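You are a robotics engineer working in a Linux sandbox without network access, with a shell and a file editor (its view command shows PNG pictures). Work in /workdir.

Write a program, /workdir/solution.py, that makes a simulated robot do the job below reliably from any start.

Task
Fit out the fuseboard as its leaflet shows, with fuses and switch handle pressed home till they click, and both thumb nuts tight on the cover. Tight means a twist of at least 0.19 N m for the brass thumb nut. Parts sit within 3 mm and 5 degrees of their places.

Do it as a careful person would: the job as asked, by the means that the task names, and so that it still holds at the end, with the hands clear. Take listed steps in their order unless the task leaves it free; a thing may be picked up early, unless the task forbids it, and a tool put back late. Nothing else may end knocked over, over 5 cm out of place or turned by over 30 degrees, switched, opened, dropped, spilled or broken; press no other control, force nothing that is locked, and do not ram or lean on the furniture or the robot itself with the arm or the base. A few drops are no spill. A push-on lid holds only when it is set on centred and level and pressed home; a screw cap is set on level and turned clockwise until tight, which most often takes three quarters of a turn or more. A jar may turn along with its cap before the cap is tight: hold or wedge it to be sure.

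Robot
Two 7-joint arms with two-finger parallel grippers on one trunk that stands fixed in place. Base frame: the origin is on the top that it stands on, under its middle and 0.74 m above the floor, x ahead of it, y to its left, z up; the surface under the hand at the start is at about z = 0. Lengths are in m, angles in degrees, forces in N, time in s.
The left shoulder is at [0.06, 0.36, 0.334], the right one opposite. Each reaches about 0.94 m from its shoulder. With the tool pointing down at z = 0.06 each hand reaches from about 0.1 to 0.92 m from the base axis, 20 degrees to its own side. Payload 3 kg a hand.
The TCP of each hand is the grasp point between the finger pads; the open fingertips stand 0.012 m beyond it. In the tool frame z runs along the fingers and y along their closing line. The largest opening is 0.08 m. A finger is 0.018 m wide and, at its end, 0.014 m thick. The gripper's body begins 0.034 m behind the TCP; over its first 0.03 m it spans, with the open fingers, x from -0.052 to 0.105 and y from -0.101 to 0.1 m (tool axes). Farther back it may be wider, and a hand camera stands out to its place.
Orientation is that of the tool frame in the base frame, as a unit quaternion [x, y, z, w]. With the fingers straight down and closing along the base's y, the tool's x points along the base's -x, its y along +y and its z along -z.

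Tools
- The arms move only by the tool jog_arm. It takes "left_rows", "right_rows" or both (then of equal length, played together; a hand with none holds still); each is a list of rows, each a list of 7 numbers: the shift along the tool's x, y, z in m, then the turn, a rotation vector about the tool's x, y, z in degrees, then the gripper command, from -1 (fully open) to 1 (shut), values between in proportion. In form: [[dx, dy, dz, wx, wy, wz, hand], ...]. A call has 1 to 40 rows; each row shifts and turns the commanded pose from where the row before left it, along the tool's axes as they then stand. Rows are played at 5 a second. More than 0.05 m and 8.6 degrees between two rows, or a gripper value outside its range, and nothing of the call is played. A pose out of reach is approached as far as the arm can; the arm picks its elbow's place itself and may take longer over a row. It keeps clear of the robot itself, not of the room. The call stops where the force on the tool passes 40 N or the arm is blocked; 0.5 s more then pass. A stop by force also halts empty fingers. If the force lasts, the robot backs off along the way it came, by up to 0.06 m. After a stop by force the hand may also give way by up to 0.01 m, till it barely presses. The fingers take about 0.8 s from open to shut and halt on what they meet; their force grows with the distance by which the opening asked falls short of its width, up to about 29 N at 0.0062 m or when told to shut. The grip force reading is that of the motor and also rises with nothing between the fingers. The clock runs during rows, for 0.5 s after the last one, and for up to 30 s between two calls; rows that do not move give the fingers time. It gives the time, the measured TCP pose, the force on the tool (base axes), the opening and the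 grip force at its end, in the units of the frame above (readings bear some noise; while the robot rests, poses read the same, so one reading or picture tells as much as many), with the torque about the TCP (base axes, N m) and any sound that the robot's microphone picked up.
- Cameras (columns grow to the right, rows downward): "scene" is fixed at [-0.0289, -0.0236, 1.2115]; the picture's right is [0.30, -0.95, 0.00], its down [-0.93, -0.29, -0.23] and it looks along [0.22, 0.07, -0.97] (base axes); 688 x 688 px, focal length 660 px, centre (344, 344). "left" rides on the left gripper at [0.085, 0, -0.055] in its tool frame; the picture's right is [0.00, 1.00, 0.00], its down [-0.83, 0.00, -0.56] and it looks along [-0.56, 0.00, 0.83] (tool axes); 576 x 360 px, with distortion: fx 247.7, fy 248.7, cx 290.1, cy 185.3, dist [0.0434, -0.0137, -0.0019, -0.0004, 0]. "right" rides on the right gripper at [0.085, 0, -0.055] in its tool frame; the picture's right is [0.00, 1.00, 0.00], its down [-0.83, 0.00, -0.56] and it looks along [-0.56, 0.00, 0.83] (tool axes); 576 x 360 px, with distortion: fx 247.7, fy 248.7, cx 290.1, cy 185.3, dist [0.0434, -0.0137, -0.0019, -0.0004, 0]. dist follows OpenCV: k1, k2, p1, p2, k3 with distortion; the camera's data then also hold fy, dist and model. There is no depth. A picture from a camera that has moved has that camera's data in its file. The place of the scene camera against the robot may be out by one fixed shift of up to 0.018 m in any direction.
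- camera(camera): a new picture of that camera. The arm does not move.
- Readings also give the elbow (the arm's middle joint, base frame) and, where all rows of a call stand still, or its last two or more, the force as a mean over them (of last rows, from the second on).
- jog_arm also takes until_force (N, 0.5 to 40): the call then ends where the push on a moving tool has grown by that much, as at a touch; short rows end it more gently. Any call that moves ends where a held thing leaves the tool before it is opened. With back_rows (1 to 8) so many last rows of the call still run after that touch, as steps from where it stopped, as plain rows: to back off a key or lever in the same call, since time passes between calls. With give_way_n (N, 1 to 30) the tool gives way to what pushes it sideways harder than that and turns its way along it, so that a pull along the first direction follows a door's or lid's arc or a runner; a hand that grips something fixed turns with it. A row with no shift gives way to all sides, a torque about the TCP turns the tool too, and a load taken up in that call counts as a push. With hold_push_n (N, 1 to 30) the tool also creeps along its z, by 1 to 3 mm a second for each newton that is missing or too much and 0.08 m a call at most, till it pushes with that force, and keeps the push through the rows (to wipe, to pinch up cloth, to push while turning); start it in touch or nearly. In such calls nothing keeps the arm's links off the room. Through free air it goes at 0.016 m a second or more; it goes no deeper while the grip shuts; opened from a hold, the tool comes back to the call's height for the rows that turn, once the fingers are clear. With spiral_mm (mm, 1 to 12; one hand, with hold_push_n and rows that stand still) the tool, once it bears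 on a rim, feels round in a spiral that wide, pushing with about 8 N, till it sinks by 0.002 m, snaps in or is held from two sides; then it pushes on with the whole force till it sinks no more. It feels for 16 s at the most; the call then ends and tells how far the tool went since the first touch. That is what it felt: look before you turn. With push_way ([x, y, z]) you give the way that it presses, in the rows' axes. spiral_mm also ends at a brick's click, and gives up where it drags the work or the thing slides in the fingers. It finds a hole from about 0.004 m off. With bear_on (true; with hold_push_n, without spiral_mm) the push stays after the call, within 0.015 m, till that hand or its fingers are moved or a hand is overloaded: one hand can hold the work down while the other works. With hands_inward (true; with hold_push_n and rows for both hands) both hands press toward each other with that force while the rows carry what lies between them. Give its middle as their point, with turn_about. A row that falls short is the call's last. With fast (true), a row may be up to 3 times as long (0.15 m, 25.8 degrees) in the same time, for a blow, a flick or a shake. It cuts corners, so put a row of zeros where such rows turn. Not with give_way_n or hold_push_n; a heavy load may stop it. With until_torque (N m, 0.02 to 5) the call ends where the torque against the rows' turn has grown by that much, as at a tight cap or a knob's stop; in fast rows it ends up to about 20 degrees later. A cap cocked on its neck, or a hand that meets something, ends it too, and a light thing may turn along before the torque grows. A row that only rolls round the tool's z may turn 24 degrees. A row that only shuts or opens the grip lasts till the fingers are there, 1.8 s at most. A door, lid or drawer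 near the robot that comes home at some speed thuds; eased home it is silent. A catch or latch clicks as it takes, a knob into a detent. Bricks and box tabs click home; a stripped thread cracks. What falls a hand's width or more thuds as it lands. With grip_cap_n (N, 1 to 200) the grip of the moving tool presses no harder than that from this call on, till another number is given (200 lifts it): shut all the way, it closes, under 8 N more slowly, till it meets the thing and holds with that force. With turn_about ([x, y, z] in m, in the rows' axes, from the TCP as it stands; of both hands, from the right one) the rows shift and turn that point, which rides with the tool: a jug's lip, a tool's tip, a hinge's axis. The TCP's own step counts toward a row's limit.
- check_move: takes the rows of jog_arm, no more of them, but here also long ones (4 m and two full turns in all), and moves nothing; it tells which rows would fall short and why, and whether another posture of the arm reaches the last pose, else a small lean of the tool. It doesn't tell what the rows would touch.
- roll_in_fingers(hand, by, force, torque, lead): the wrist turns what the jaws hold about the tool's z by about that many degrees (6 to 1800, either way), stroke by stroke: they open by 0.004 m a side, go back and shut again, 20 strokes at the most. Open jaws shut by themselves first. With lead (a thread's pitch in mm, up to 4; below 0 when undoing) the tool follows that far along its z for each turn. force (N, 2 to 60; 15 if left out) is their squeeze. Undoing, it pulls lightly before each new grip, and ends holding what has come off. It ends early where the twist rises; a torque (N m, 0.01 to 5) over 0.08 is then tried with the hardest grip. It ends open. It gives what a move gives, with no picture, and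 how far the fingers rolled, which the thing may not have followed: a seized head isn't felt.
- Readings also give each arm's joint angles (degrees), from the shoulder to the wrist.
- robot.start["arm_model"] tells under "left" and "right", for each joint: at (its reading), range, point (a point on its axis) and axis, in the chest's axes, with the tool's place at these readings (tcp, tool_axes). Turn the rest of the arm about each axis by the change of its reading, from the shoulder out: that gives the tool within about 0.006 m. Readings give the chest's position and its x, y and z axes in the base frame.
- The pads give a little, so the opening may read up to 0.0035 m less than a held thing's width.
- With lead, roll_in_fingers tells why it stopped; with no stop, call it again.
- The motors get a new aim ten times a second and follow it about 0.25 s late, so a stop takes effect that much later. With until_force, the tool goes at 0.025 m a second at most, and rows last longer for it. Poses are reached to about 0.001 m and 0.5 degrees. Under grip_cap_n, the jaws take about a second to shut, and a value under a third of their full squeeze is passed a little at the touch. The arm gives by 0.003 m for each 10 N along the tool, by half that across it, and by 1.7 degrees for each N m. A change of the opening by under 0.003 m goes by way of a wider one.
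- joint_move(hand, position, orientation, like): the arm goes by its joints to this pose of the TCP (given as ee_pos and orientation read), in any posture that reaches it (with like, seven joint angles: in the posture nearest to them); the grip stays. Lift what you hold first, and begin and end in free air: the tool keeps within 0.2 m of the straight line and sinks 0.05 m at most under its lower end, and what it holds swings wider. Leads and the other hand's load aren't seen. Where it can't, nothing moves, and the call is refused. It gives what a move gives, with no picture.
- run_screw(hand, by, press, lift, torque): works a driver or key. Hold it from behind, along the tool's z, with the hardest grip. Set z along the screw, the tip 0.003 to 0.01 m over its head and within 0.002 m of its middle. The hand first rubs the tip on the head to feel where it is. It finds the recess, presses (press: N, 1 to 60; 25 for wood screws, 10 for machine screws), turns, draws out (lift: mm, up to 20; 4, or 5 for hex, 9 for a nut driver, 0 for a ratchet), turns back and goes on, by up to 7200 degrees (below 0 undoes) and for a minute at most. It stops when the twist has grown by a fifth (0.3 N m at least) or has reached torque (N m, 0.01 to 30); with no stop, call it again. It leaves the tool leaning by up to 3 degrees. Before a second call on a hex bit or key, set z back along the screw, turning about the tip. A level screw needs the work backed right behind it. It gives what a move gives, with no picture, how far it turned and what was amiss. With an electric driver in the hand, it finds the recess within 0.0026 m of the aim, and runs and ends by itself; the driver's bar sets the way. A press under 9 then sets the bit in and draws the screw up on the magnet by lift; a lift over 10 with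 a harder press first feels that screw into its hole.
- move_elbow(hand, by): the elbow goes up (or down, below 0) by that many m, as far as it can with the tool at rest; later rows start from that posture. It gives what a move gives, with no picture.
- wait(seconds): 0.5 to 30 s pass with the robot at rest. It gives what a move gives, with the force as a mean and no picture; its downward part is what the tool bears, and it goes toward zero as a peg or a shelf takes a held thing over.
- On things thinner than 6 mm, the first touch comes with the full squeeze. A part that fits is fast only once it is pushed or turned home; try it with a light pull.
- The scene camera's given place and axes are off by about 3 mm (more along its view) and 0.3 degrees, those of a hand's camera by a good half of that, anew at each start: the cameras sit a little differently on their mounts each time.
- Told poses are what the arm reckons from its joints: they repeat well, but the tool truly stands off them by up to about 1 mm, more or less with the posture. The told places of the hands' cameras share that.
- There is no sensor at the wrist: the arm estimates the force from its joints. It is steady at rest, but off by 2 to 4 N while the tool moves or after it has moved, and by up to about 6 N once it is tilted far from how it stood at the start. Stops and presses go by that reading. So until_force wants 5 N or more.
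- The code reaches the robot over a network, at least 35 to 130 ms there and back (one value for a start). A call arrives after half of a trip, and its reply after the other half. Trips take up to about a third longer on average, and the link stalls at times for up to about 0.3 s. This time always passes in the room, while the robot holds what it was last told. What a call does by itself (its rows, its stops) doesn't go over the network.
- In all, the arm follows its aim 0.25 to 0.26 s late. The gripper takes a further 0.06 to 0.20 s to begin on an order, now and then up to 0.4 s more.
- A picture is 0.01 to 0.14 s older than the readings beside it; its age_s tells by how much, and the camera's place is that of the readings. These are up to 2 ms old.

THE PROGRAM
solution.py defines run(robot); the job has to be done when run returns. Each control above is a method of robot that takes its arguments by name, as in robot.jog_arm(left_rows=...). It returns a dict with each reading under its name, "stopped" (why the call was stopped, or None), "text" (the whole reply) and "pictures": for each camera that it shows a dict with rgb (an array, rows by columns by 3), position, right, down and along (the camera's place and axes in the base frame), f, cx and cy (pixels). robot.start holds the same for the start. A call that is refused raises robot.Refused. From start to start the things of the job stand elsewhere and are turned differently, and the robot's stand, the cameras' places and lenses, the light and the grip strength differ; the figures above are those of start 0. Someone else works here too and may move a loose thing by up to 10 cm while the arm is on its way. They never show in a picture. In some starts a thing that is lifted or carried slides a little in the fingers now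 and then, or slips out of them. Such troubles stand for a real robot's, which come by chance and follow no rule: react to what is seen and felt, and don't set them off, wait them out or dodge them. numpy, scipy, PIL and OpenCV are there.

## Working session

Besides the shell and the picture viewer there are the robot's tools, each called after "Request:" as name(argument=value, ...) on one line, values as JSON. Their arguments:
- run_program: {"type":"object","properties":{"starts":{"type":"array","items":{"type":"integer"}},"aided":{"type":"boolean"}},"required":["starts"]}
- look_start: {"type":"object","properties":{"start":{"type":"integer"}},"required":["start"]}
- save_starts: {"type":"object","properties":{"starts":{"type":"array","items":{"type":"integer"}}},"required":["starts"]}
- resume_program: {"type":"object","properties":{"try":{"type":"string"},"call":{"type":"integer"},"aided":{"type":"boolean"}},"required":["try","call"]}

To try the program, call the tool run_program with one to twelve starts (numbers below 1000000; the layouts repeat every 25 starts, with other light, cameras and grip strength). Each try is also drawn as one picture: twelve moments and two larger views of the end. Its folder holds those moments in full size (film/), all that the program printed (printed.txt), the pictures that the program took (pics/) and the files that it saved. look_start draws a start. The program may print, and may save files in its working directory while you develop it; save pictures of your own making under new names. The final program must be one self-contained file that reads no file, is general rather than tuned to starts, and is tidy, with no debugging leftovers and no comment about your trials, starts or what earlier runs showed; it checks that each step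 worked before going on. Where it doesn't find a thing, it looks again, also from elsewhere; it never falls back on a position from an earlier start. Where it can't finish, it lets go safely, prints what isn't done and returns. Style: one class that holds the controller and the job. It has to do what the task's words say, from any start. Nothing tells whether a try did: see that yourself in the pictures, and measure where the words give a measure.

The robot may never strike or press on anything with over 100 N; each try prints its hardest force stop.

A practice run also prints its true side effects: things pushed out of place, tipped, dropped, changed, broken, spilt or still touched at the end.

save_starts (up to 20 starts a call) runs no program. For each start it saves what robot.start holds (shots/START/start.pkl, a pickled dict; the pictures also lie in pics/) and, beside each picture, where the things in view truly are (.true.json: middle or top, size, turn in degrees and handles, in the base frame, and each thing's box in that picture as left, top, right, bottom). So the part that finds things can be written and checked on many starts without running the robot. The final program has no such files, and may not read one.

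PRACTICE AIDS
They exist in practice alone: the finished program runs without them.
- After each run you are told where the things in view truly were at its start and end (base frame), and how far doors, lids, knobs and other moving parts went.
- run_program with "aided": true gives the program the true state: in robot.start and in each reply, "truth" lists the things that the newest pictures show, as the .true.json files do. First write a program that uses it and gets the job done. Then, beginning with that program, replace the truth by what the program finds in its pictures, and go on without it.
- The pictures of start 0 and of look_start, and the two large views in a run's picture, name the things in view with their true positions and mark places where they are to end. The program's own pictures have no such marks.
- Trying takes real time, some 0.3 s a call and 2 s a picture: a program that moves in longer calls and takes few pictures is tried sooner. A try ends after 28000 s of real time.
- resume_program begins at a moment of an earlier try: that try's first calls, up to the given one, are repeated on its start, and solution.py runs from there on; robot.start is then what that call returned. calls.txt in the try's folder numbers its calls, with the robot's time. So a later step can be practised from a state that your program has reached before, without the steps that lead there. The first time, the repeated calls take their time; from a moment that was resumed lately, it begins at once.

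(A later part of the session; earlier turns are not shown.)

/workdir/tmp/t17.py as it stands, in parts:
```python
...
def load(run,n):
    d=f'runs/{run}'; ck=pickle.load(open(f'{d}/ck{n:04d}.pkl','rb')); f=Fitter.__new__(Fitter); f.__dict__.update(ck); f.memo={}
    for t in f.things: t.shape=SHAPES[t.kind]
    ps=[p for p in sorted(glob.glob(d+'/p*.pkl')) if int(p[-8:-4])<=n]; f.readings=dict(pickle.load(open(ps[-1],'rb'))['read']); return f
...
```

```bash
cd /workdir; sed -n 481,950p src/e_class.py
```

```text
                slant = 180 - lean(places[0])
                if slant < most_slant and grasp.costs[0] + 0.3 < best.cost:
                    gaps = clearance(moved(places, hand_boxes(grasp.width + 0.011)), around, 0.01)
                    costs = grasp.costs + crowding(gaps) + (slant / 45) ** 2
                    options.append((costs.min(), grasp, costs.argmin(), target))
            for (cost, grasp, k, target), hand in product(sorted(options, key=lambda option: option[0]), HANDS):
                cost += 0.3 * self.is_parked(hand)
                if cost + 0.3 < best.cost:
                    hold = grasp.holds[k]
                    pick = way_down(hand, grasp.tools[k], 0.04, grasp.openings[k], hold)
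                    if cost + pick.cost + 0.15 < best.cost:
                        cost += pick.cost + way_down(hand, target @ inverse(hold), rise, grasp.width + 0.011, hold).cost
                        if cost < best.cost:
                            best = SimpleNamespace(cost=cost, hand=hand, pick=pick, hold=hold, width=grasp.width,
                                                   span=grasp.span, opening=grasp.openings[k], target=target)
        return None if best is hopeless else best

    def targets_at(self, thing, seat):
        """The poses in which a thing fits a seat on the board."""
        spins = [turn("z", spin) for spin in np.arange(0.0, 360, thing.shape.spin or 30)]
        if thing.kind == "shield":
            spins += [spin @ thing.shape.rests[0] @ shift(z=thing.shape.size[2]) @ UPSIDE_DOWN for spin in spins]
        return self.board.pose @ seat @ np.array(spins)

    def plan_to_seat(self, thing, pose, seat, most_slant=30):
        return self.plan(thing, pose, self.targets_at(thing, seat), (SEATS[thing.kind][1] + 8) * MM, most_slant)

    def free_spots(self, thing, near):
        """Places on the table with room round them, the handiest first."""
        spots = np.mgrid[0.1:0.7:0.025, -0.7:0.7:0.025].reshape(2, -1).T
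        spots = spots[(spots @ self.table.equations[:, :2].T + self.table.equations[:, 2]).max(1) < 0]
        around = np.concatenate([boxes_of(self.known(thing)), self.body_boxes()])
        column = np.array([box((0, 0), (0, 0), (10, 30))])
        gaps = clearance(moved(shift(*spots.T), column), around, 0.13) - thing.shape.size[:2].min() / 2
        reach = np.array([np.linalg.norm(spots - arm.point[0, :2], axis=1) for arm in self.arms.values()])
        costs = (-12 * gaps + 6 * np.maximum(0.36 - reach, 0).sum(0) + 2 * np.maximum(reach - 0.65, 0).sum(0)
                 + np.linalg.norm(spots - near[:2], axis=1))
        chosen = []
        for k in np.argsort(costs):
            if gaps[k] > 0.035 and all(np.linalg.norm(spots[k] - spot) > 0.07 for spot in chosen + [near[:2]]):
                chosen.append(spots[k])
        return chosen[:10]

    def targets_on(self, thing, spot, rest):
        """The poses in which a thing can lie at a spot in this way without touching anything."""
        middle = shift(*-centre_of(thing, rest)[:2]) @ rest
        targets = shift(*spot) @ turn("z", np.arange(0.0, 360, 30)) @ middle
        return targets[clearance(moved(targets, thing.shape.boxes), boxes_of(self.known(thing))) > 0.015]

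    def plan_righting(self, thing, pose, seat, spots):
        """A move to one of the spots that turns a thing upright, ready to be seated, or at least more nearly so."""
        flat = thing.kind == "shield" and lean(pose) > 135
        for rest, spot in product(thing.shape.rests + thing.shape.tilts, spots):
            if lean(rest) < 1 or lean(rest) < lean(pose) - 45 and not flat:
                plan = self.plan(thing, pose, self.targets_on(thing, spot, rest), 0.03, 68, makeshift=lean(pose) > 135)
                if plan and (lean(rest) > 1 or self.plan_to_seat(thing, plan.target, seat)):
                    return plan
        return None

    def plan_shifting(self, thing, pose, seat, spots):
        """A move, by any grasp that will do, to a spot where a thing lies as before but can be got at."""
        rest = shift(z=-apply(pose, thing.shape.corners)[:, 2].min()) @ pose
        for spot in spots:
            targets = list(self.targets_on(thing, spot, rest))
            for _ in range(4):
                plan = self.plan(thing, pose, targets, 0.03, 68, makeshift=True)
                if plan is None:
                    break
                if self.plan_to_seat(thing, plan.target, seat) or self.plan_righting(thing, plan.target, seat, [spot]):
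                    return plan
                targets = [target for target in targets if angle(target, plan.target) > 40]
        return None

    def plan_next_move(self, things, seat, stages=range(4)):
        """A plan for one of the things: straight to the seat if there is a good one, else by way of the table."""
        for stage, thing in product(stages, things):
            for hand, arm in self.arms.items():
                if np.linalg.norm((centre_of(thing) - arm.point[0])[:2]) < 0.28:
                    self.parked[hand] = self.parking(hand, centre_of(thing))
            self.memo.clear()
            if stage in (0, 3):
                plan = self.plan_to_seat(thing, thing.pose, seat, 45 if stage else 30)
            else:
                planner = self.plan_righting if stage == 1 else self.plan_shifting
                plan = planner(thing, thing.pose, seat, self.free_spots(thing, centre_of(thing)))
            if plan:
                plan.thing, plan.direct = thing, stage in (0, 3)
                return plan
        return None

    def way_to(self, hand, targets, rise):
        """Carries the load to a hover above the handiest of the targets; gives that descent, or None."""
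        thing, ways = self.loads[hand], []
        opening, obstacles = self.width(hand) + 0.011, self.obstacles(hand)
        places = targets @ inverse(thing.hold)
        for target, place, cost in zip(targets, places, crowding(
                clearance(moved(places, hand_boxes(opening)), obstacles, 0.01) + 0.5 * MM)):
            way = np.isfinite(cost) and lean(place) > 110 and self.descent(
                hand, place, rise, opening, self.load_boxes(hand), obstacles)
            if way:
                way.target, way.cost = target, way.cost + cost + 0.1 * abs(way.posture - self.posture(hand)).max()
                ways.append(way)
        for way in sorted(ways, key=lambda way: way.cost):
            if self.travel(hand, way.posture) and self.in_reach(hand, [way.low, way.pose]):
                return way
            if not self.holding(hand):
                break
            self.failed.append((hand, way.pose))
        return None

    # ---- handling

    def fetch(self, thing, plan):
        """Picks a thing up; False where it has been moved, is out of reach or isn't in the fingers."""
        hand, pick, planned = plan.hand, plan.pick, thing.pose
        self.make_way_for(hand)
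        self.grip(hand, plan.opening)
        self.failed.append((hand, pick.pose))
        if not (self.travel(hand, pick.posture) and self.in_reach(hand, [pick.low, pick.pose])):
            return False
        for height in (0.04, 0.0):
            self.observe([self.look(hand)])
            if thing.pose is None or apart(thing.pose, planned) > 0.008 or angle(thing.pose, planned) > 10:
                break
            grasp = thing.pose @ inverse(planned) @ pick.pose
            if clearance(moved(grasp, hand_boxes(plan.opening)), boxes_of(self.known(thing))) < 1 * MM:
                break
            self.glide(hand, raised(grasp, height), **({} if height else {"step": 0.005, "until_force": 9}))
            if apart(self.tool(hand), raised(grasp, height)) > 2.5 * MM:
                break
        else:
            self.grip(hand, 0.0)
            if plan.width - 4 * MM < self.width(hand) < plan.width + 2 * MM:
                self.failed.pop()
                self.take_up(hand, thing, grasp @ plan.hold)
                self.glide(hand, raised(grasp, 0.02), step=0.015)
                self.glide(hand, raised(grasp, 0.04), pick.hover)
                return self.holding(hand)
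            self.grip(hand, plan.opening)
            self.lose(thing, centre_of(thing))
        self.withdraw(hand, pick)
        return False

    def take_up(self, hand, thing, pose):
        """Notes how a thing that the fingers have just closed on sits in them, and how it looks there."""
        view = self.look(hand)
        thing.hold = fit_hold(view, thing.shape, inverse(view.tool) @ pose)
        thing.surface = surface_of(view, thing.shape, view.tool @ thing.hold)
        thing.pose, thing.last, self.loads[hand] = None, None, thing

    def withdraw(self, hand, way):
        aim = self.aims[hand]
        self.glide(hand, raised(aim, max(0, way.low[2, 3] - aim[2, 3])), way.hover)

    def release(self, hand):
        """Takes the load off the fingers and opens them."""
        self.glide(hand, self.tool(hand))
        self.grip(hand, self.width(hand) + 0.012)
        self.forget_load(hand)

    def forget_load(self, hand):
        if self.loads[hand] is not None:
            self.loads[hand].hold = self.loads[hand] = None

    def measure_load(self, hand):
        """Measures how the load sits in the fingers now, and gives the picture."""
        view, thing = self.look(hand), self.loads[hand]
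        slide, thing.score = slide_in_fingers(view, thing)
        if not np.allclose(slide, np.eye(4)):
            thing.hold = fit_hold(view, thing.shape, slide @ thing.hold)
        view.screens = np.concatenate([view.screens, moved(self.tool(hand), self.load_boxes(hand))])
        return view

    def measure_board(self, view):
        """The board's pose as this picture has it, with the arm's own error; None where it doesn't seem to be there.

        The cover hides the board while it is in the hand; the last measure holds then.
        """
        if self.cover.hold is not None:
            return self.board.pose
        board, screens = self.board, boxes_of(self.known(self.board, self.cover))
        pose = fit_edges([view], board.shape, board.pose, [1.5, 1.5, 1, 0.15, 0.15, 0.4], screens, (5, 4, 3, 2, 2))
        board.score = edge_match(view, outline(view, board.shape, pose, screens))
        return pose if board.score > self.least_board_match and abs(pose[2, 3]) < 4 * MM else None

    def set_down(self, hand, targets):
        """Stands the load on the table at one of the targets; False where it is still in the fingers."""
        thing = self.loads[hand]
        way = self.way_to(hand, targets, 0.03)
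        if way is None:
            return not self.holding(hand)
        for height in (0.03, -0.5 * MM):
            self.measure_load(hand)
            place = way.target @ inverse(thing.hold)
            if clearance(moved(place, hand_boxes(self.width(hand) + 0.012)), self.obstacles(hand)) < 1 * MM:
                place = raised(way.pose, -apply(way.pose @ thing.hold, thing.shape.corners)[:, 2].min())
            self.glide(hand, raised(place, height), **({} if height > 0 else {"step": 0.003, "until_force": 8}))
            if not self.holding(hand):
                self.withdraw(hand, way)
                return True
        self.release(hand)
        thing.pose = way.target
        self.glide(hand, raised(self.aims[hand], 0.04), step=0.01)
        self.glide(hand, way.hover)
        self.observe([self.look(hand)])
        return True

    def put_aside(self, hand):
        """Stands the load on any free spot, as nearly the way it hangs as it can lie; else on what is under it."""
        thing = self.loads[hand]
        hanging = self.tool(hand) @ thing.hold
        for rest in sorted(thing.shape.rests, key=lambda rest: -rest[2, :3] @ hanging[2, :3]):
            for spot in self.free_spots(thing, hanging[:3, 3]):
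                if self.set_down(hand, self.targets_on(thing, spot, rest)):
                    return
        above = self.aims[hand]
        self.glide(hand, raised(above, -above[2, 3]), step=0.01, until_force=7)
        self.release(hand)
        self.lose(thing, self.tool(hand)[:3, 3])
        self.glide(hand, above, step=0.015)

    def empty(self, hand):
        """Puts down what a hand still holds, and notes as lost what has slipped out of it."""
        thing = self.loads[hand]
        if self.holding(hand):
            self.put_aside(hand)
        if self.loads[hand] is not None:
            print(f"The {thing.paint} {thing.kind} slipped out of the fingers.")
            self.forget_load(hand)
            self.lose(thing, self.tool(hand)[:3, 3])

    def feel_for_seat(self, hand, force):
        """Lets the robot feel round with the load till it sinks, and then push it down with this force."""
        self.note(self.robot.jog_arm(**{hand + "_rows": [[0] * 6 + [self.command(hand)]] * 3}, hold_push_n=force,
                                     spiral_mm=3, push_way=(-self.tool(hand)[2, :3]).tolist()))
        self.aims[hand] = self.tool(hand)

    def press_home(self, hand, goal, clicks):
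        """Lowers the load into its seat, where the tool is at the goal; True once it is home."""
        def offset():
            return ((self.tool(hand) - goal) @ hold)[:3, 3]

        def is_home():
            return self.clicked if clicks else offset()[2] < 2.4 * MM and np.linalg.norm(offset()) < 6 * MM

        hold, self.clicked = self.loads[hand].hold, False
        self.glide(hand, raised(goal, -1.5 * MM), step=0.003, until_force=7)
        if self.holding(hand) and not is_home() and offset()[2] > (4.5 if clicks else 2.4) * MM:
            self.feel_for_seat(hand, 18 if clicks else 9)
        for force in (13, 19, 25, 28) if clicks else (10,):
            if self.holding(hand) and not is_home() and np.linalg.norm(offset()) < 6 * MM:
                self.glide(hand, shift(*offset()) @ raised(goal, -force * GIVE), step=0.002)
        return self.holding(hand) and is_home()

    def insert(self, hand, seat):
        """Fits the load into its seat and lets go of it; False where that didn't come off."""
        thing = self.loads[hand]
        _, entry, clicks = SEATS[thing.kind]
        way = self.way_to(hand, self.targets_at(thing, seat), (entry + 8) * MM)
        if way is None:
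            return False
        fitted = inverse(self.board.pose) @ way.target
        for attempt in range(5):
            if not self.holding(hand):
                break
            board = self.measure_board(self.measure_load(hand))
            if board is None:
                break
            self.move_board(board)
            goal = board @ fitted @ inverse(thing.hold)
            if clearance(moved(goal, hand_boxes(self.width(hand))), boxes_of(self.known())) < 0.5 * MM:
                break
            if attempt == 0:
                self.glide(hand, raised(goal, min(0.07, self.aims[hand][2, 3] - goal[2, 3])),
                           raised(goal, (entry + 8) * MM), step=0.02)
            elif self.glide(hand, raised(goal, (entry + 2) * MM)) and self.press_home(hand, goal, clicks):
                self.release(hand)
                self.glide(hand, raised(self.aims[hand], 0.045), step=0.015)
                seated = self.is_seated(hand, thing, fitted) and (self.clicked or not clicks)
                thing.seat = fitted if seated else None
                self.withdraw(hand, way)
                return seated
            else:
                self.glide(hand, raised(self.aims[hand], (goal - self.aims[hand])[2, 3] + (entry + 8) * MM), step=0.008)
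        self.withdraw(hand, way)
        return False

    def is_seated(self, hand, thing, fitted):
        """Looks whether a thing that was just let go of sits in its place, and notes where it is."""
        view = self.look(hand)
        board = self.measure_board(view)
        expected = (self.board.pose if board is None else board) @ fitted
        screens = boxes_of(self.known(self.board))
        pose = fit_edges([view], thing.shape, expected, [1.5, 1.5, 1.5, 1.5, 1.5, 1.5 if thing.shape.spin else 0.01],
                         screens, (5, 4, 3, 2, 2))
        thing.score = agreement([view], thing, pose, screens)[0]
        seated = thing.score > 0.15 and apart(pose, expected) < 7 * MM
        thing.pose = self.board.pose @ fitted if seated else pose
        if not seated and thing.score < GOOD_MATCH:
            self.lose(thing, pose[:3, 3])
        return seated

    def find_board_again(self, hand):
        """Looks for the board from high up; if it hasn't moved, poorer pictures of it will do from now on."""
        board, before = self.board, self.board.pose
        self.grip(hand, 0.0)
        views = [view for swing in (-50, 50) for view in self.look_down(hand, centre_of(board), 0.45, swing)]
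        if views:
            self.find_large(views, board)
        old, new = (agreement(views, board, pose, NOTHING)[0] for pose in (before, board.pose))
        if new < old + 0.03 or apart(before, board.pose) > 0.15:
            self.move_board(before)
            self.least_board_match *= 0.6

    # ---- the steps

    def carry_out(self, plan, seat):
        """Fetches a part and seats it or sets it down, as planned; True where it has been seated."""
        hand, thing = plan.hand, plan.thing
        if self.fetch(thing, plan):
            if not plan.direct:
                self.set_down(hand, plan.target[None])
            elif self.insert(hand, seat) or self.holding(hand) and self.insert(hand, seat):
                return True
        would_not_fit = plan.direct and self.holding(hand)
        self.empty(hand)
        if would_not_fit:
            self.find_board_again(hand)
        return False

    def install(self, kind, x):
        """Brings a loose part of the right colour into its seat at x on the board, and gives the part."""
        paint, seat, dead_ends = self.paint_for(kind, x), seat_for(kind, x), 0
        wanted = [thing for thing in self.things if (thing.kind, thing.paint) == (kind, paint) and thing.seat is None]
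        self.failed.clear()
        for _ in range(20):
            self.search(wanted)
            found = [thing for thing in wanted if thing.pose is not None]
            plan = self.plan_next_move(sorted(found, key=lambda thing: lean(thing.pose) > 20), seat)
            if plan is None:
                dead_ends += 1
                if dead_ends == 3:
                    break
                for thing in found:
                    self.lose(thing, centre_of(thing))
                self.failed.clear()
            elif self.carry_out(plan, seat):
                return plan.thing
        raise RuntimeError(f"the {paint} {kind} can't be seated")

    def reach_for_nut(self, nut):
        """Brings a hand above a nut on its stud; gives the hand, its way down and how far it can roll each way.

        A hand that has failed to get a nut tight gives way to the other one.
        """
        ways, swings = [], np.arange(12.0, 109, 12)
        for hand, yaw in product(HANDS, np.arange(0.0, 360, 30)):
            pose, obstacles = pointing_down((*nut.pose[:2, 3], NUT_GRIP), yaw), self.obstacles(hand, nut)
            way = self.descent(hand, pose, 0.03, NUT_OPENING, NOTHING, obstacles)
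            if way:
                rolled = way.lowest + np.radians(np.outer(np.outer(swings, [1, -1]), np.arange(7) == 6))
                low, high = self.arms[hand].limits[6] + [0.3, -0.3]
                free = (self.room(hand, rolled, NUT_OPENING, NOTHING, obstacles) > 3 * MM)
                free &= (low < rolled[:, 6]) & (rolled[:, 6] < high)
                swing = 12 * np.cumprod(free.reshape(-1, 2).all(1)).sum()
                if swing:
                    cost = way.cost + 108 / swing + 0.3 * self.is_parked(hand) + 20 * self.failures[hand]
                    ways.append((cost, hand, way, swing))
        for _, hand, way, swing in sorted(ways, key=lambda entry: entry[0]):
            self.make_way_for(hand)
            self.grip(hand, NUT_OPENING)
            sweep_poses = [way.pose @ turn("z", degrees) for degrees in (-swing, 0, swing)]
            if self.travel(hand, way.posture) and self.in_reach(hand, [way.low, way.pose, *sweep_poses]):
                return hand, way, swing
        raise RuntimeError("a thumb nut is out of reach")

    def feels_tight(self, hand):
        """Shuts the open fingers on the nut and turns it slowly; True where the twist rises to that of a tight nut."""
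        self.openings[hand], steps = 0.0, (0, 6, 6, 6, 6)
        rows = [[0] * 5 + [step, self.command(hand)] for step in steps]
        self.jog(hand, rows, self.aims[hand] @ turn("z", sum(steps)), until_torque=NUT_TWIST)
        return "the torque grew" in str(self.readings["stopped"])

    def tighten(self, nut):
        """Runs a nut down its stud stroke by stroke, till the fingers slip round it and its twist is felt twice."""
        for _ in range(3):
            hand, way, swing = self.reach_for_nut(nut)
            self.glide(hand, way.low)
            board = self.measure_board(self.look(hand))
            if board is not None:
                break
            self.withdraw(hand, way)
            self.find_board_again(hand)
        else:
            raise RuntimeError("the fuseboard can't be made out")
        self.move_board(board)
        middle, felt = frame(way.pose[:3, :3], (*(board @ nut.seat)[:2, 3], NUT_GRIP)), 0
        self.glide(hand, middle, step=0.01, until_force=9, grip_cap_n=NUT_SQUEEZE)
        most = max(nut.turned, NUT_TURNS) + 1050
        while felt < 2 and nut.seat is not None and nut.turned < most:
            if not self.roll(hand, NUT_OPENING, middle, -swing):
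                self.glide(hand, middle @ turn("z", -swing))
            felt += nut.turned > NUT_TURNS and self.feels_tight(hand)
            self.roll(hand, 0.0, middle, swing)
            nut.turned += 2 * swing
            if abs(self.width(hand) - nut.shape.size[0]) > 4 * MM:
                self.lose(nut, middle[:3, 3])
        self.roll(hand, NUT_OPENING, middle, 0)
        self.withdraw(hand, way)
        self.failures[hand] += felt < 2 and nut.seat is not None
        return felt == 2 and nut.seat is not None

    def fasten(self, x):
        """Sets a nut on the stud at x and tightens it; True once it is tight."""
        for _ in range(4):
            on_stud = [thing for thing in self.things
                       if thing.seat is not None and apart(thing.seat, seat_for("nut", x)) < 1 * MM]
            if self.tighten(on_stud[0] if on_stud else self.install("nut", x)):
                return True
        return False

    def free_nuts(self):
        """Shifts to a free spot each nut that couldn't be got at any more with the cover on."""
        seat = seat_for("nut", STUDS[1])
        for nut in [thing for thing in self.things if thing.kind == "nut"]:
            self.failed.clear()
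            for _ in range(4):
                self.search([nut])
                lying, self.cover.pose = self.cover.pose, self.board.pose @ seat_for(*STEPS["the cover"])
                hemmed_in = self.plan_next_move([nut], seat) is None
                self.cover.pose = lying
                plan = self.plan_next_move([nut], seat, stages=[2]) if hemmed_in else None
                if plan is None:
                    break
                self.carry_out(plan, seat)

    def work(self):
        """Does the job step by step; a step stays on the list till it is seen or felt to be done."""
        if not self.colours:
            self.survey()
        for name, (kind, x) in list(self.to_do.items()):
            if kind == "cover":
                self.free_nuts()
            if self.fasten(x) if kind == "nut" else self.install(kind, x):
                del self.to_do[name]

    def stand_clear(self):
        """Puts down whatever is still in the fingers and takes both arms out to the sides."""
        for hand in HANDS:
            self.empty(hand)
            self.grip(hand, self.width(hand) + 0.012)
        for hand in HANDS * 2:
            self.park(hand)


def run(robot):
    fitter = Fitter(robot)
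    for _ in range(2):
        for phase in (fitter.work, fitter.stand_clear):
            try:
                phase()
            except Exception as trouble:
                print(f"Held up: {trouble}")
        if not fitter.to_do:
            print("The fuseboard is fitted out.")
            return
    print("Not done: " + ", ".join(fitter.to_do) + ".")
```

```bash
cd /workdir; cat runs/035_start76/printed.txt | tail -20; ls runs/035_start76; wc -l runs/035_start76/calls.txt; sed -n 560,680p runs/035_start76/calls.txt | cut -c1-170; ls runs/035_start76/pics | tail -100 | grep png | tr '\n' ' '
```

```text
The brown cover slipped out of the fingers.
Held up: the brown cover can't be seated
Held up: the brown cover can't be seated
Not done: the cover, the first thumb nut, the second thumb nut.
calls.txt
film
film.png
pics
printed.txt
solution.py
1004 runs/035_start76/calls.txt
560 867.2 s joint_move
561 867.2 s check_move
562 867.3 s camera
563 868.3 s jog_arm
564 869.0 s jog_arm
565 871.9 s joint_move
566 876.1 s joint_move
567 879.9 s joint_move
568 883.1 s joint_move
569 883.2 s camera
570 885.4 s joint_move
571 885.4 s camera
572 888.5 s jog_arm
573 894.1 s joint_move
574 894.1 s check_move
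575 894.1 s camera
576 895.1 s jog_arm
577 896.5 s jog_arm
578 900.6 s joint_move
579 900.6 s camera
580 903.0 s joint_move
581 903.0 s camera
582 905.7 s jog_arm
583 908.5 s joint_move
584 908.5 s check_move
585 908.5 s camera
586 909.5 s jog_arm
587 910.6 s jog_arm
588 912.4 s joint_move
589 912.5 s camera
590 914.7 s joint_move
591 914.7 s camera
592 917.4 s jog_arm
593 920.7 s joint_move
594 920.7 s check_move
595 920.7 s camera
596 921.7 s jog_arm
597 922.7 s jog_arm
598 926.5 s joint_move
599 926.6 s camera
600 928.8 s joint_move
601 928.9 s camera
602 933.8 s joint_move
603 936.7 s joint_move
604 937.8 s jog_arm
605 942.1 s joint_move
606 944.7 s joint_move
607 944.7 s check_move
608 944.8 s camera
609 945.8 s jog_arm
610 946.5 s jog_arm
611 949.1 s joint_move
612 953.4 s joint_move
613 956.9 s joint_move
614 960.1 s joint_move
615 960.2 s camera
616 962.4 s joint_move
617 962.4 s camera
618 967.5 s joint_move
619 970.4 s joint_move
620 971.1 s jog_arm
621 975.5 s joint_move
622 978.0 s joint_move
623 978.0 s check_move
624 978.0 s camera
625 979.0 s jog_arm
626 979.8 s jog_arm
627 982.5 s joint_move
628 986.8 s joint_move
629 990.3 s joint_move
630 993.3 s joint_move
631 993.3 s camera
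632 995.5 s joint_move
633 995.6 s camera
634 999.1 s jog_arm
635 1000.7 s joint_move
636 1000.7 s check_move
637 1000.8 s camera
638 1001.8 s jog_arm
639 1003.1 s jog_arm
640 1005.1 s joint_move
641 1005.2 s camera
642 1007.4 s joint_move
643 1007.4 s camera
644 1010.9 s jog_arm
645 1016.1 s joint_move
646 1016.1 s check_move
647 1016.2 s camera
648 1017.1 s jog_arm
649 1018.5 s jog_arm
650 1022.3 s joint_move
651 1022.3 s camera
652 1024.5 s joint_move
653 1024.5 s camera
654 1027.6 s jog_arm
655 1030.3 s joint_move
656 1030.3 s check_move
657 1030.4 s camera
658 1031.4 s jog_arm
659 1032.3 s jog_arm
660 1036.4 s joint_move
661 1036.5 s camera
662 1038.7 s joint_move
663 1038.7 s camera
664 1043.9 s joint_move
665 1046.8 s joint_move
666 1047.6 s jog_arm
667 1051.8 s joint_move
668 1055.5 s joint_move
669 1055.5 s check_move
670 1055.5 s camera
671 1056.5 s jog_arm
672 1057.3 s jog_arm
673 1060.9 s joint_move
674 1065.2 s joint_move
675 1068.7 s joint_move
676 1071.7 s joint_move
677 1071.7 s camera
678 1073.9 s joint_move
679 1074.0 s camera
680 1079.1 s joint_move
781_left.png 783_left.png 787_left.png 796_left.png 798_left.png 806_right.png 813_left.png 815_left.png 819_left.png 823_left.png 825_left.png 829_left.png 833_left.png 835_left.png 843_right.png 850_left.png 852_left.png 856_left.png 860_left.png 862_left.png 866_left.png 870_left.png 872_left.png 879_right.png 887_left.png 889_left.png 896_right.png 903_left.png 905_left.png 909_left.png 913_left.png 915_left.png 923_right.png 930_left.png 932_left.png 939_right.png 946_left.png 948_left.png 952_left.png 956_left.png 958_left.png 962_left.png 967_left.png 969_left.png 973_left.png 977_left.png 979_left.png 986_right.png 993_left.png 995_left.png 
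```

```bash
cd /workdir; cat dev/tail.py; cat dev/lib.py; cat build.py; cat tmp/ed.py; cat tmp/t17.py; cat tmp/t6.py
```

```text
# ================================================================ DEV ONLY
import os, pickle, time, traceback, functools, base64, zlib
np.set_printoptions(precision=4, suppress=True, linewidth=200)
_LOG = open("log.txt", "w")
_S = SimpleNamespace(n=0, depth=0, last=None, truth=None)
def L(*a):
    print("  " * _S.depth + " ".join(str(x) for x in a), file=_LOG, flush=True)
def P(pose):
    if pose is None: return "None"
    return "(%.1f %.1f %.1f y%.1f l%.1f)" % (*pose[:3, 3] * 1e3, heading(pose), lean(pose))
def show(v):
    if isinstance(v, np.ndarray) and v.shape == (4, 4): return P(v)
    if isinstance(v, np.ndarray): return str(v.round(3)) if v.size < 8 else "arr%s" % (v.shape,)
    if isinstance(v, SimpleNamespace):
        if hasattr(v, "kind"): return "<%s %s %s %.2f>" % (v.paint, v.kind, P(v.pose), v.score)
        if hasattr(v, "pick"): return "<plan %s c%.1f pick%s hold%s open %.1f to%s>" % (v.hand + ("" if v.direct else "DETOUR"), v.cost, P(v.pick.pose), P(v.hold), v.opening * 1e3, P(v.target))
        if hasattr(v, "hover"): return "<way %s>" % P(v.pose)
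        return "<ns>"
    if isinstance(v, (list, tuple)): return "[%s]" % (", ".join(map(show, v)) if len(v) < 4 else len(v))
    if isinstance(v, float): return "%.4g" % v
    return str(v)
class Logged:
    def __init__(s, robot):
        s._r = robot; s.start = robot.start; s.Refused = robot.Refused; _S.last = robot.start
    def __getattr__(s, name):
        def call(**k):
            try: r = getattr(s._r, name)(**k)
            except s.Refused as e:
                L("REFUSED", name, str(e)[:200], np.round(k.get("like", 0))); raise
            _S.n += 1
            if name == "camera":
                h = k["camera"]; d = dict(r["pictures"][h]); d["cam"] = h; d["truth"] = _S.truth = r.get("truth")
                d["read"] = {a: b for a, b in _S.last.items() if a not in ("pictures", "truth")}
                pickle.dump(d, open("p%04d.pkl" % _S.n, "wb")); L("#%d" % _S.n, "camera", h)
            elif name == "check_move":
                if "every row" not in r["text"]: L("#%d" % _S.n, "check", r["text"][:200].replace("\n", " "))
            else:
                _S.last = r
                h = k.get("hand") or ("left" if "left_rows" in k else "right")
                pose = frame(Rotation.from_quat(r[h + "_orientation"]).as_matrix(), r[h + "_ee_pos"])
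                L("#%d" % _S.n, "t%.0f" % r["clock"], name[:5], h[0], len(k.get(h + "_rows", [])) or "", "uf%s" % k["until_force"] if "until_force" in k else "", P(pose),
                  "F", r[h + "_wrist_force"], "Tz", r[h + "_wrist_torque"][2], "w%.1f" % (r[h + "_width"] * 1e3), "g%.0f" % r[h + "_finger_force"], *([np.round(r[h + "_joint angles"]).astype(int).tolist(), "off%.0f" % abs(np.subtract(r[h + "_joint angles"], k["like"])).max()] if "like" in k else []), *(["STOP", r["stopped"][:110]] if r["stopped"] else []), *(["HEARD", r["heard"]] if r.get("heard") else []))
            return r
        return call
def _trace(name, after=None):
    fn = getattr(Fitter, name)
    @functools.wraps(fn)
    def wrapped(self, *a, **k):
        L(">", name, *map(show, a)); _S.depth += 1; t = time.process_time()
        try: r = fn(self, *a, **k)
        finally: _S.depth -= 1
        L("<", name, show(r), "%.1fs" % (time.process_time() - t) if time.process_time() - t > 1 else "", after(self, r, *a) if after else "")
        return r
    setattr(Fitter, name, wrapped)
def truth_err(thing, pose):
    c = centre_of(thing, pose)
    ts = [t for t in _S.truth or [] if "size" in t and thing.kind in t["name"]]
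    if not ts: return ""
    t = min(ts, key=lambda t: np.linalg.norm(c - t["centre"]))
    return "TRUE err %s yaw %s tilt %s z %s" % (((c - t["centre"]) * 1e3).round(1), t.get("yaw"), t.get("tilt"), t.get("foot_top_z"))
def _things(self, r, *a):
    for t in self.things: L("   ", show(t), "seated" * (t.seat is not None))
    for h in HANDS: L("    mount", h, self.mounts[h].error[:3, 3] * 1e3, Rotation.from_matrix(self.mounts[h].error[:3, :3]).as_rotvec(degrees=True))
    return ""
def _load(self, r, hand):
    t = self.loads[hand]
    return "hold %s score %.2f %s" % (P(t.hold), t.score, truth_err(t, self.tool(hand) @ t.hold))
for _n, _a in dict(survey=_things, plan_next_move=None, feel_for_seat=None, feels_tight=None, free_nuts=None, way_to=None, fetch=None, set_down=None, put_aside=None, press_home=None, insert=None,
                   is_seated=lambda s, r, h, t, f: show(t) + truth_err(t, s.board.pose @ f), measure_load=_load,
                   measure_board=lambda s, r, v: "score %.2f" % s.board.score, find_board_again=None, install=None, tighten=None, reach_for_nut=None, stand_clear=None).items():
    if hasattr(Fitter, _n): _trace(_n, _a)
_observe = Fitter.observe
def observe(self, views, *a, **k):
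    before = [(t.pose, t.score) for t in self.things]; t0 = time.process_time()
    r = _observe(self, views, *a, **k)
    for t, (p, sc) in zip(self.things, before):
        if t.pose is not p:
            L("  obs", show(t), "" if p is None or t.pose is None else "moved %.1f %.1f" % (apart(p, t.pose) * 1e3, angle(p, t.pose)), "NEW" * (p is None), "LOST" * (t.pose is None))
    if time.process_time() - t0 > 1.5: L("  observe took %.1f" % (time.process_time() - t0))
    return r
Fitter.observe = observe
_look_round = Fitter.look_round
def look_round(self, *a):
    L("LOOKROUND"); return _look_round(self, *a)
Fitter.look_round = look_round
_travel = Fitter.travel
def travel(self, hand, goal):
    r = _travel(self, hand, goal)
    if not r: L("TRAVEL FAILED", hand, np.degrees(goal).round(0), "from", np.degrees(self.posture(hand)).round(0))
    return r
Fitter.travel = travel
def dump_state(self):
    d = {k: v for k, v in self.__dict__.items() if k not in ("robot", "readings", "memo")}
    shapes = [t.shape for t in self.things]
    for t in self.things: t.shape = None
    pickle.dump(d, open("ck%04d.pkl" % _S.n, "wb"))
    for t, s in zip(self.things, shapes): t.shape = s
    L("CHECKPOINT", _S.n)
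for _n in ("install", "tighten", "free_nuts"):
    def _ck(fn):
        def wrapped(self, *a, **k):
            dump_state(self); return fn(self, *a, **k)
        return wrapped
    if hasattr(Fitter, _n): setattr(Fitter, _n, _ck(getattr(Fitter, _n)))
def restore(robot, blob, n):
    f = Fitter.__new__(Fitter); f.__dict__.update(pickle.loads(zlib.decompress(base64.b64decode(blob))))
    f.robot, f.readings, f.memo = robot, robot.start, {}; _S.n = n
    for t in f.things: t.shape = SHAPES[t.kind]
    return f
_run = run
def run(robot):
    robot = Logged(robot); L(os.getcwd())
    try:
        if "experiment" in globals(): experiment(robot)
        elif "BLOB" in globals():
            f = restore(robot, BLOB, BLOB_N); f.work(); f.stand_clear(); print(f.to_do)
        else: _run(robot)
    except Exception:
        L(traceback.format_exc()); print(traceback.format_exc()[-700:])
    print("calls", _S.n, "clock", _S.last["clock"], "cpu %.0f" % time.process_time())
import sys,glob,time,pickle,numpy as np,cv2
sys.path.insert(0,'/workdir/dev')
from data import *
np.set_printoptions(precision=3,suppress=True,linewidth=170)
for _f in sorted(glob.glob('/workdir/src/[a-d]_*.py')): exec(compile(open(_f).read(),_f,'exec'))
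def tool_of(r,h): return frame(Rotation.from_quat(r[h+'_orientation']).as_matrix(),r[h+'_ee_pos'])
def arms_of(st): return {h:arm_chain(st['arm_model'][h],np.array(st['chest position'])) for h in HANDS}
def new_mounts(): return {h:SimpleNamespace(shifts=[],error=np.eye(4),table=np.full(3,135.)) for h in HANDS}
def screens_of(arms,r,h):
    o=HANDS[h=='left']
    return np.concatenate([moved(tool_of(r,h),hand_boxes(r[h+'_width'])[:4]),moved(tool_of(r,o),hand_boxes(r[o+'_width'])),MAST]+[np.concatenate([arms[k].base,link_boxes(arms[k],np.radians(r[k+"_joint angles"])[None])[0][:5 if k==h else 7]]) for k in HANDS])
def views_of(i,pat='survey',mounts=None):
    arms=arms_of(pickle.load(open(rundir(i)+'/start.pk','rb'))); mounts=mounts or new_mounts()
    out=[]
    extra=[]
    if pat=='survey':
        st=pickle.load(open(f'/workdir/shots/{i}/start.pkl','rb')); extra=[dict(st['pictures'][h],cam=h,read=st) for h in HANDS]
    for p in shots(i,pat)+extra:
        v=make_view(p,tool_of(p['read'],p['cam']),mounts[p['cam']],screens_of(arms,p['read'],p['cam'])); v.rgb=p['rgb']; v.hand=p['cam']; v.read=p['read']; out.append(v)
    return out,mounts
NO=np.zeros((0,5,4))
def draw(view,items,sc=1,screens=NO):
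    im=cv2.resize(view.rgb[:,:,::-1].copy(),None,fx=sc,fy=sc,interpolation=cv2.INTER_CUBIC)
    for shape,pose in items:
        e=outline(view,shape,pose,screens)
        for u,b in zip(e.pixels,e.bounds): cv2.circle(im,tuple(np.round((u+.5)*sc-.5).astype(int)),int(sc>1.5),(0,255,0) if b else (255,0,255),-1)
    return im[::-1,::-1].copy()
def tile(ims,cols,out='/workdir/tmp/a.png'):
    ims=list(ims)
    while len(ims)%cols: ims.append(ims[0]*0)
    cv2.imwrite(out,np.vstack([np.hstack(ims[i:i+cols]) for i in range(0,len(ims),cols)]))
def mk(kind,paint=None,pose=None): return SimpleNamespace(kind=kind,paint=paint,shape=SHAPES[kind],pose=pose,score=0)
ORDER=['red','blue','white','green','white','yellow']
def kit(): return [mk('shield',c) for c in ORDER]+[mk('carrier',c) for c in ORDER]+[mk('handle','orange'),mk('nut','brass'),mk('nut','brass')]
def bigs(i,V):
    import os
    f=f'/workdir/tmp/big{i}.pkl'
    if not os.path.exists(f):
        pickle.dump({k:fit_edges(V,SHAPES[k],sweep(V,k)[1],[10,10,.01,.01,.01,4],NO,(6,5,4,3,2)) for k in PATCHES},open(f,'wb'))
    return [mk(k,None,p) for k,p in pickle.load(open(f,'rb')).items()]
def tname(t):
    w=t['name'].split(); return (w[-1],{'handle':'orange'}.get(w[-1],w[0]))
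def pic(run,n,mounts=None):
    import os
    d=glob.glob('/workdir/runs/'+run)[0]; p=pickle.load(open(f'{d}/p{n:04d}.pkl','rb'))
    cks=[f for f in sorted(glob.glob(d+'/ck*.pkl'))]; ck=pickle.load(open(([f for f in cks if int(f[-8:-4])<=n] or cks[:1])[-1],'rb'))
    for t in ck['things']: t.shape=SHAPES[t.kind]
    if not hasattr(ck['mounts']['left'],'shifts'): [setattr(m,'shifts',[]) for m in ck['mounts'].values()]
    v=make_view(p,tool_of(p['read'],p['cam']),ck['mounts'][p['cam']],screens_of(ck['arms'],p['read'],p['cam'])); v.rgb=p['rgb']; v.hand=p['cam']; v.read=p['read']; v.truth=p['truth']; v.ck=SimpleNamespace(**ck)
    return v
import re
def held_cases(run,most=2):
    "(picture number, kind, paint, planned hold, index of the measure since the pick)"
    out=[]; k=0; lines=open(glob.glob('/workdir/runs/'+run)[0]+'/log.txt').read().split('\n')
    for i,l in enumerate(lines):
        m=re.search(r'> fetch <(\w+) (\w+) .*hold\((\S+) (\S+) (\S+) y(\S+) l([\d.]+)\)',l)
        if m:
            paint,kind=m[1],m[2]; x,y,z,yw,ln=map(float,m.groups()[2:]); k=0
            c=[shift(x*MM,y*MM,z*MM)@turn('y',s*ln)@turn('z',a) for s in(1,-1) for a in(0,90,180,270)]
            c=[h for h in c if abs((heading(h)-yw+180)%360-180)<10]; hold=min(c,key=lambda h:np.linalg.norm(np.cross(unit(h[:3,3]),h[:3,2])))
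        if '> measure_load' in l:
            if k<most: out.append((int(re.search(r'#(\d+)',lines[i+1])[1]),kind,paint,hold,k))
            k+=1
    return out
"""build.py [dev [extra.py] [ckNNNN.pkl]]"""
import sys,glob,base64,zlib,re
s=''.join(open(f).read() for f in sorted(glob.glob('/workdir/src/*.py')))
if len(sys.argv)>1:
    s+=open('/workdir/dev/tail.py').read()
    for a in sys.argv[2:]:
        if a.endswith('.py'): s+='\n'+open(a).read()
        else: s+='\nBLOB=%r\nBLOB_N=%d\n'%(base64.b64encode(zlib.compress(open(a,'rb').read())),int(re.search(r'ck(\d+)',a)[1]))
compile(s,'s','exec'); open('/workdir/solution.py','w').write(s); print(len(s.splitlines()),'lines')
def sub(f,a,b,n=1):
    f='/workdir/src/'+f if '/' not in f else f
    s=open(f).read(); assert s.count(a)>=1,(f,a[:70]); open(f,'w').write(s.replace(a,b) if n==0 else s.replace(a,b,n))
def method(name,new,f='/workdir/src/e_class.py',ind='    '):
    "replace a def (up to the next def/comment at the same level)"
    import re
    s=open(f).read(); m=re.search(r'^%sdef %s\(.*?(?=^%s(def |# ----)|^(def|class) |^# ----|^[A-Z]|\Z)'%(ind,name,ind),s,re.S|re.M); assert m,name
    old=m.group(0); tail=old[len(old.rstrip('\n')):]
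    open(f,'w').write(s[:m.start()]+(new.strip('\n')+tail if new.strip() else '')+s[m.end():])
def func(name,new,f): method(name,new,'/workdir/src/'+f,'')
import sys; sys.path.insert(0,'dev')
from lib import *
exec(open('src/e_class.py').read())
def load(run,n):
    d=f'runs/{run}'; ck=pickle.load(open(f'{d}/ck{n:04d}.pkl','rb')); f=Fitter.__new__(Fitter); f.__dict__.update(ck); f.memo={}
    for t in f.things: t.shape=SHAPES[t.kind]
    ps=[p for p in sorted(glob.glob(d+'/p*.pkl')) if int(p[-8:-4])<=n]; f.readings=dict(pickle.load(open(ps[-1],'rb'))['read']); return f
if __name__=='__main__':
    f=load('028_start71',161); f.readings['left_joint angles']=[-74,33,126,165,-40,44,-27]
    h='left'; arm=f.arms[h]; start=f.posture(h); goal=f.parked[h]; obs=f.obstacles(h,other_parked=False)
    print(np.degrees(arm.limits).T, np.degrees(goal))
    a,b=(f.rest_posture(h,tool_poses(arm,e[None])[0,:3,3],e[6]) for e in(start,goal)); print(np.degrees(a))
    for e in (a,goal):
        q=np.linspace(start,e,12); g=hand_boxes(.06); T=tool_poses(arm,q)
        print('tcp',(T[:,:3,3]*1e3).round().astype(int).tolist()); print((f.room(h,q,.06,NOTHING,obs)*1e3).round())
import sys; sys.path.insert(0,'dev')
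from lib import *
exec(open('src/e_class.py').read())
def world(i):
    st=pickle.load(open(f'shots/{i}/start.pkl','rb')); f=Fitter(SimpleNamespace(start=st)); f.unseen=NOTHING
    for k,p,pose in pickle.load(open(f'tmp/world{i}.pkl','rb')):
        t=[t for t in f.things if t.kind==k][0] if k in PATCHES else f.add(k,p); t.pose=pose
    if i==13: [t for t in f.things if t.kind=='carrier' and lean(t.pose)>170][0].pose=shift(.056,.197)@turn('z',[t for t in truth(13) if abs(t['centre'][0]-.056)<.002][0]['yaw'])
    f.readings=dict(st)
    f.fence_in()
    for h in HANDS: f.readings[h+'_joint angles']=np.degrees(f.parked[h])
    return f
def steps():
    return [(k,c,shift(x*MM,0,SEATS[k][0]*MM)) for k in('shield','carrier') for c,x in zip(ORDER,WAYS)]+[('handle','orange',shift(.13,0,.0705)),('cover','brown',shift(-.03,0,.0585))]+[('nut','brass',shift(x*MM,0,.1143)) for x in STUDS]
def descr(d):
    sk=angle(d.pick.pose@d.hold,d.thing.pose)
    return '%s%.0f'%(d.hand[0],180-lean(d.pick.pose))+('' if d.direct else '>%.0f w%.0f'%(180-lean(d.target@inverse(d.hold)),d.width*1e3))+(' skew%.0f'%sk)*int(sk>1)+('!%.0f'%d.cost)*int(d.cost>3.5)+(' q5=%.0f'%np.degrees(d.pick.posture[4]))*int(abs(d.pick.posture[4])>1.5)
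if __name__=='__main__':
  for i in map(int,sys.argv[1:]):
    f=world(i); s='%2d'%i; t0=time.time(); worst=0
    for k,c,seat in steps():
        ts=sorted([t for t in f.things if t.kind==k and t.paint==c and t.seat is None],key=lambda t:lean(t.pose)>20)
        for n in range(4):
            t1=time.time(); d=f.plan_next_move(ts,seat); worst=max(worst,time.time()-t1); t=d.thing if d else ts[0]
            if d is None: s+=' [%s %s (%.2f,%.2f) lean %.0f FAIL]'%(c,k,*t.pose[:2,3],lean(t.pose)); break
            for h in HANDS: f.readings[h+'_joint angles']=np.degrees(d.pick.posture if h==d.hand else f.parked[h])
            if d.direct: s+=' '+descr(d); break
            s+=' [%s %s (%.2f,%.2f) l%.0f: %s to (%.2f,%.2f) l%.0f]'%(c[0],k[:2],*t.pose[:2,3],lean(t.pose),descr(d),*d.target[:2,3],lean(d.target)); t.pose=d.target
        t.seat=seat; t.pose=f.board.pose@seat
    print(s,'%.0fs/%.0f'%(time.time()-t0,worst),flush=True)
```

```bash
cd /workdir; ls runs/035_start76/pics | grep png | awk -F_ '$1>440 && $1<640' | tr '\n' ' '; echo; sed -n 480,560p runs/035_start76/calls.txt | awk '{printf "%s:%s ", $1,$4}'; ls runs/035_start76/film; cat runs/035_start76/pics/562_*.json; ls shots/1/pics; python -c "
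import json
for t in json.load(open('shots/1/pics/000_scene.true.json')):
    if 'cover' in str(t): print(t)
"
```

```text
441_right.png 444_right.png 449_right.png 451_right.png 457_right.png 465_left.png 467_left.png 470_left.png 475_left.png 477_left.png 485_left.png 490_left.png 492_left.png 495_left.png 500_left.png 502_left.png 509_left.png 518_right.png 520_right.png 523_right.png 531_left.png 534_left.png 541_right.png 548_left.png 550_left.png 558_right.png 565_left.png 567_left.png 571_left.png 575_left.png 578_left.png 582_left.png 586_left.png 588_left.png 595_right.png 603_left.png 605_left.png 612_right.png 619_left.png 621_left.png 626_left.png 630_left.png 632_left.png 636_left.png 
480:jog_arm 481:joint_move 482:joint_move 483:joint_move 484:joint_move 485:camera 486:joint_move 487:camera 488:joint_move 489:joint_move 490:jog_arm 491:joint_move 492:joint_move 493:check_move 494:camera 495:jog_arm 496:jog_arm 497:joint_move 498:joint_move 499:joint_move 500:joint_move 501:camera 502:joint_move 503:camera 504:joint_move 505:joint_move 506:jog_arm 507:joint_move 508:joint_move 509:check_move 510:camera 511:jog_arm 512:jog_arm 513:joint_move 514:joint_move 515:joint_move 516:joint_move 517:camera 518:joint_move 519:camera 520:jog_arm 521:joint_move 522:check_move 523:camera 524:jog_arm 525:jog_arm 526:joint_move 527:camera 528:joint_move 529:camera 530:jog_arm 531:joint_move 532:check_move 533:camera 534:jog_arm 535:jog_arm 536:joint_move 537:camera 538:joint_move 539:camera 540:joint_move 541:joint_move 542:jog_arm 543:joint_move 544:joint_move 545:check_move 546:camera 547:jog_arm 548:jog_arm 549:joint_move 550:joint_move 551:joint_move 552:joint_move 553:camera 554:joint_move 555:camera 556:joint_move 557:joint_move 558:jog_arm 559:joint_move 560:joint_move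 00_0s.png
01_55s.png
02_135s.png
03_190s.png
04_271s.png
05_419s.png
06_582s.png
07_894s.png
08_1047s.png
09_1223s.png
10_1508s.png
11_1701s.png
000_left.json
000_left.png
000_left.true.json
000_right.json
000_right.png
000_right.true.json
000_scene.json
000_scene.png
000_scene.true.jsoncat: 'runs/035_start76/pics/562_*.json': No such file or directory
```

```bash
cd /workdir; ls runs/035_start76/pics | grep png | awk -F_ '$1>380 && $1<470' | tr '\n' ' '; echo;  sed -n 380,480p runs/035_start76/calls.txt | awk '{printf "%s:%s:%s ", $1,$2,$4}'; cat runs/035_start76/pics/565_left.json; python - <<'E'
import json
d=json.load(open('/workdir/shots/1/pics/000_scene.true.json'))
print(type(d), list(d)[:5] if isinstance(d,dict) else len(d))
for t in (d if isinstance(d,list) else d.get('things',[])):
    print(t)
E
```

```text
390_right.png 392_right.png 395_right.png 400_right.png 402_right.png 410_right.png 416_right.png 418_right.png 421_right.png 426_right.png 428_right.png 435_right.png 439_right.png 441_right.png 444_right.png 449_right.png 451_right.png 457_right.png 465_left.png 467_left.png 
380:573.0:jog_arm 381:574.8:jog_arm 382:576.7:joint_move 383:576.8:check_move 384:576.8:camera 385:578.9:jog_arm 386:578.9:camera 387:582.1:jog_arm 388:582.8:jog_arm 389:583.7:jog_arm 390:585.3:jog_arm 391:586.8:jog_arm 392:586.9:camera 393:588.9:jog_arm 394:590.8:joint_move 395:590.8:check_move 396:590.9:camera 397:592.4:jog_arm 398:592.5:camera 399:594.9:jog_arm 400:595.8:jog_arm 401:595.8:camera 402:596.8:jog_arm 403:598.7:jog_arm 404:602.0:joint_move 405:602.1:check_move 406:602.1:camera 407:603.7:jog_arm 408:603.7:camera 409:606.7:jog_arm 410:607.4:jog_arm 411:608.4:jog_arm 412:609.9:jog_arm 413:611.2:jog_arm 414:611.3:camera 415:614.6:joint_move 416:616.6:joint_move 417:618.8:joint_move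 418:619.5:jog_arm 419:622.1:joint_move 420:622.1:check_move 421:622.1:camera 422:623.8:jog_arm 423:623.8:camera 424:626.0:jog_arm 425:627.5:jog_arm 426:627.5:camera 427:628.5:jog_arm 428:630.3:jog_arm 429:634.8:joint_move 430:634.8:check_move 431:634.9:camera 432:636.5:jog_arm 433:636.5:camera 434:637.6:jog_arm 435:638.6:jog_arm 436:646.3:jog_arm 437:647.0:jog_arm 438:648.0:jog_arm 439:649.3:jog_arm 440:649.4:camera 441:650.6:jog_arm 442:651.6:jog_arm 443:654.6:joint_move 444:654.6:check_move 445:654.7:camera 446:656.3:jog_arm 447:656.3:camera 448:658.7:jog_arm 449:659.8:jog_arm 450:659.9:camera 451:660.8:jog_arm 452:662.6:jog_arm 453:665.5:joint_move 454:665.5:check_move 455:665.6:camera 456:667.3:jog_arm 457:667.3:camera 458:668.2:jog_arm 459:669.7:jog_arm 460:670.8:jog_arm 461:671.6:jog_arm 462:672.7:jog_arm 463:674.1:jog_arm 464:674.1:camera 465:675.3:jog_arm 466:687.5:joint_move 467:691.9:joint_move 468:693.0:jog_arm 469:695.8:joint_move 470:697.9:joint_move 471:698.0:check_move 472:698.0:camera 473:699.4:jog_arm 474:699.4:camera 475:702.5:jog_arm 476:703.5:jog_arm 477:703.5:camera 478:704.6:jog_arm 479:706.7:jog_arm 480:707.8:jog_arm {"position": [0.4138, 0.1213, 0.3806], "right": [0.9949, 0.1004, -0.0008], "down": [0.1004, -0.9949, 0.0046], "along": [-0.0003, -0.0047, -1.0], "f": 247.7, "cx": 290.1, "cy": 185.3, "fy": 248.7, "dist": [0.0434, -0.0137, -0.0019, -0.0004, 0], "model": "radial", "age_s": 0.043}<class 'dict'> ['time_s', 'things']
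{'name': 'spare fuseboard', 'centre': [0.285, 0.0, 0.06], 'size': [0.36, 0.15, 0.119], 'yaw': -90.0, 'tilt': 0, 'foot_top_z': [0.0, 0.119], 'box': [68, 288, 296, 492]}
{'name': 'red fuse shield', 'centre': [0.364, -0.428, 0.008], 'size': [0.027, 0.052, 0.016], 'yaw': 132.0, 'tilt': 0, 'foot_top_z': [0.0, 0.016], 'box': [436, 542, 485, 603]}
{'name': 'white fuse shield', 'centre': [0.536, -0.351, 0.008], 'size': [0.027, 0.052, 0.016], 'yaw': -178.0, 'tilt': 0, 'foot_top_z': [0.0, 0.016], 'box': [530, 459, 594, 503]}
{'name': 'green fuse shield', 'centre': [0.278, -0.329, 0.008], 'size': [0.027, 0.052, 0.016], 'yaw': -156.0, 'tilt': 0, 'foot_top_z': [0.0, 0.016], 'box': [257, 518, 330, 569]}
{'name': 'white fuse shield', 'centre': [0.501, -0.084, 0.008], 'size': [0.027, 0.052, 0.016], 'yaw': -58.0, 'tilt': 0, 'foot_top_z': [0.0, 0.016], 'box': [347, 386, 388, 414]}
{'name': 'yellow fuse shield', 'centre': [0.45, -0.157, 0.008], 'size': [0.027, 0.052, 0.016], 'yaw': 155.0, 'tilt': 0, 'foot_top_z': [0.0, 0.016], 'box': [348, 413, 381, 447]}
{'name': 'clear fuse cover', 'centre': [0.449, 0.097, 0.033], 'size': [0.244, 0.061, 0.065], 'yaw': -111.0, 'tilt': 0, 'foot_top_z': [0.0, 0.065], 'box': [228, 310, 292, 405]}
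{'name': 'blue fuse carrier', 'centre': [0.483, 0.291, 0.02], 'size': [0.023, 0.044, 0.039], 'yaw': -56.0, 'tilt': 0, 'foot_top_z': [0.0, 0.039], 'box': [206, 305, 236, 336]}
{'name': 'green fuse carrier', 'centre': [0.427, 0.478, 0.02], 'size': [0.023, 0.044, 0.039], 'yaw': 79.0, 'tilt': 0, 'foot_top_z': [0.0, 0.039], 'box': [128, 287, 158, 313]}
{'name': 'white fuse carrier', 'centre': [0.361, 0.38, 0.02], 'size': [0.023, 0.044, 0.039], 'yaw': -159.0, 'tilt': 0, 'foot_top_z': [0.0, 0.039], 'box': [106, 304, 137, 332]}
{'name': 'main switch handle', 'centre': [0.485, -0.221, 0.012], 'size': [0.028, 0.016, 0.023], 'yaw': -166.0, 'tilt': 0, 'foot_top_z': [0.0, 0.023], 'box': [413, 425, 444, 457]}
{'name': 'brass thumb nut', 'centre': [0.276, -0.425, 0.007], 'size': [0.024, 0.024, 0.014], 'yaw': 99.0, 'tilt': 0, 'foot_top_z': [0.0, 0.014], 'box': [337, 586, 375, 621]}
{'name': 'brass thumb nut', 'centre': [0.217, -0.241, 0.007], 'size': [0.024, 0.024, 0.014], 'yaw': 166.0, 'tilt': 0, 'foot_top_z': [0.0, 0.014], 'box': [161, 502, 193, 529]}
{'name': 'fuseboard leaflet', 'centre': [0.644, 0.0, 0.133], 'size': [0.42, 0.193, 0.265], 'yaw': -90.0, 'tilt': 0, 'foot_top_z': [0.0, 0.265], 'box': [286, 148, 605, 435]}
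```

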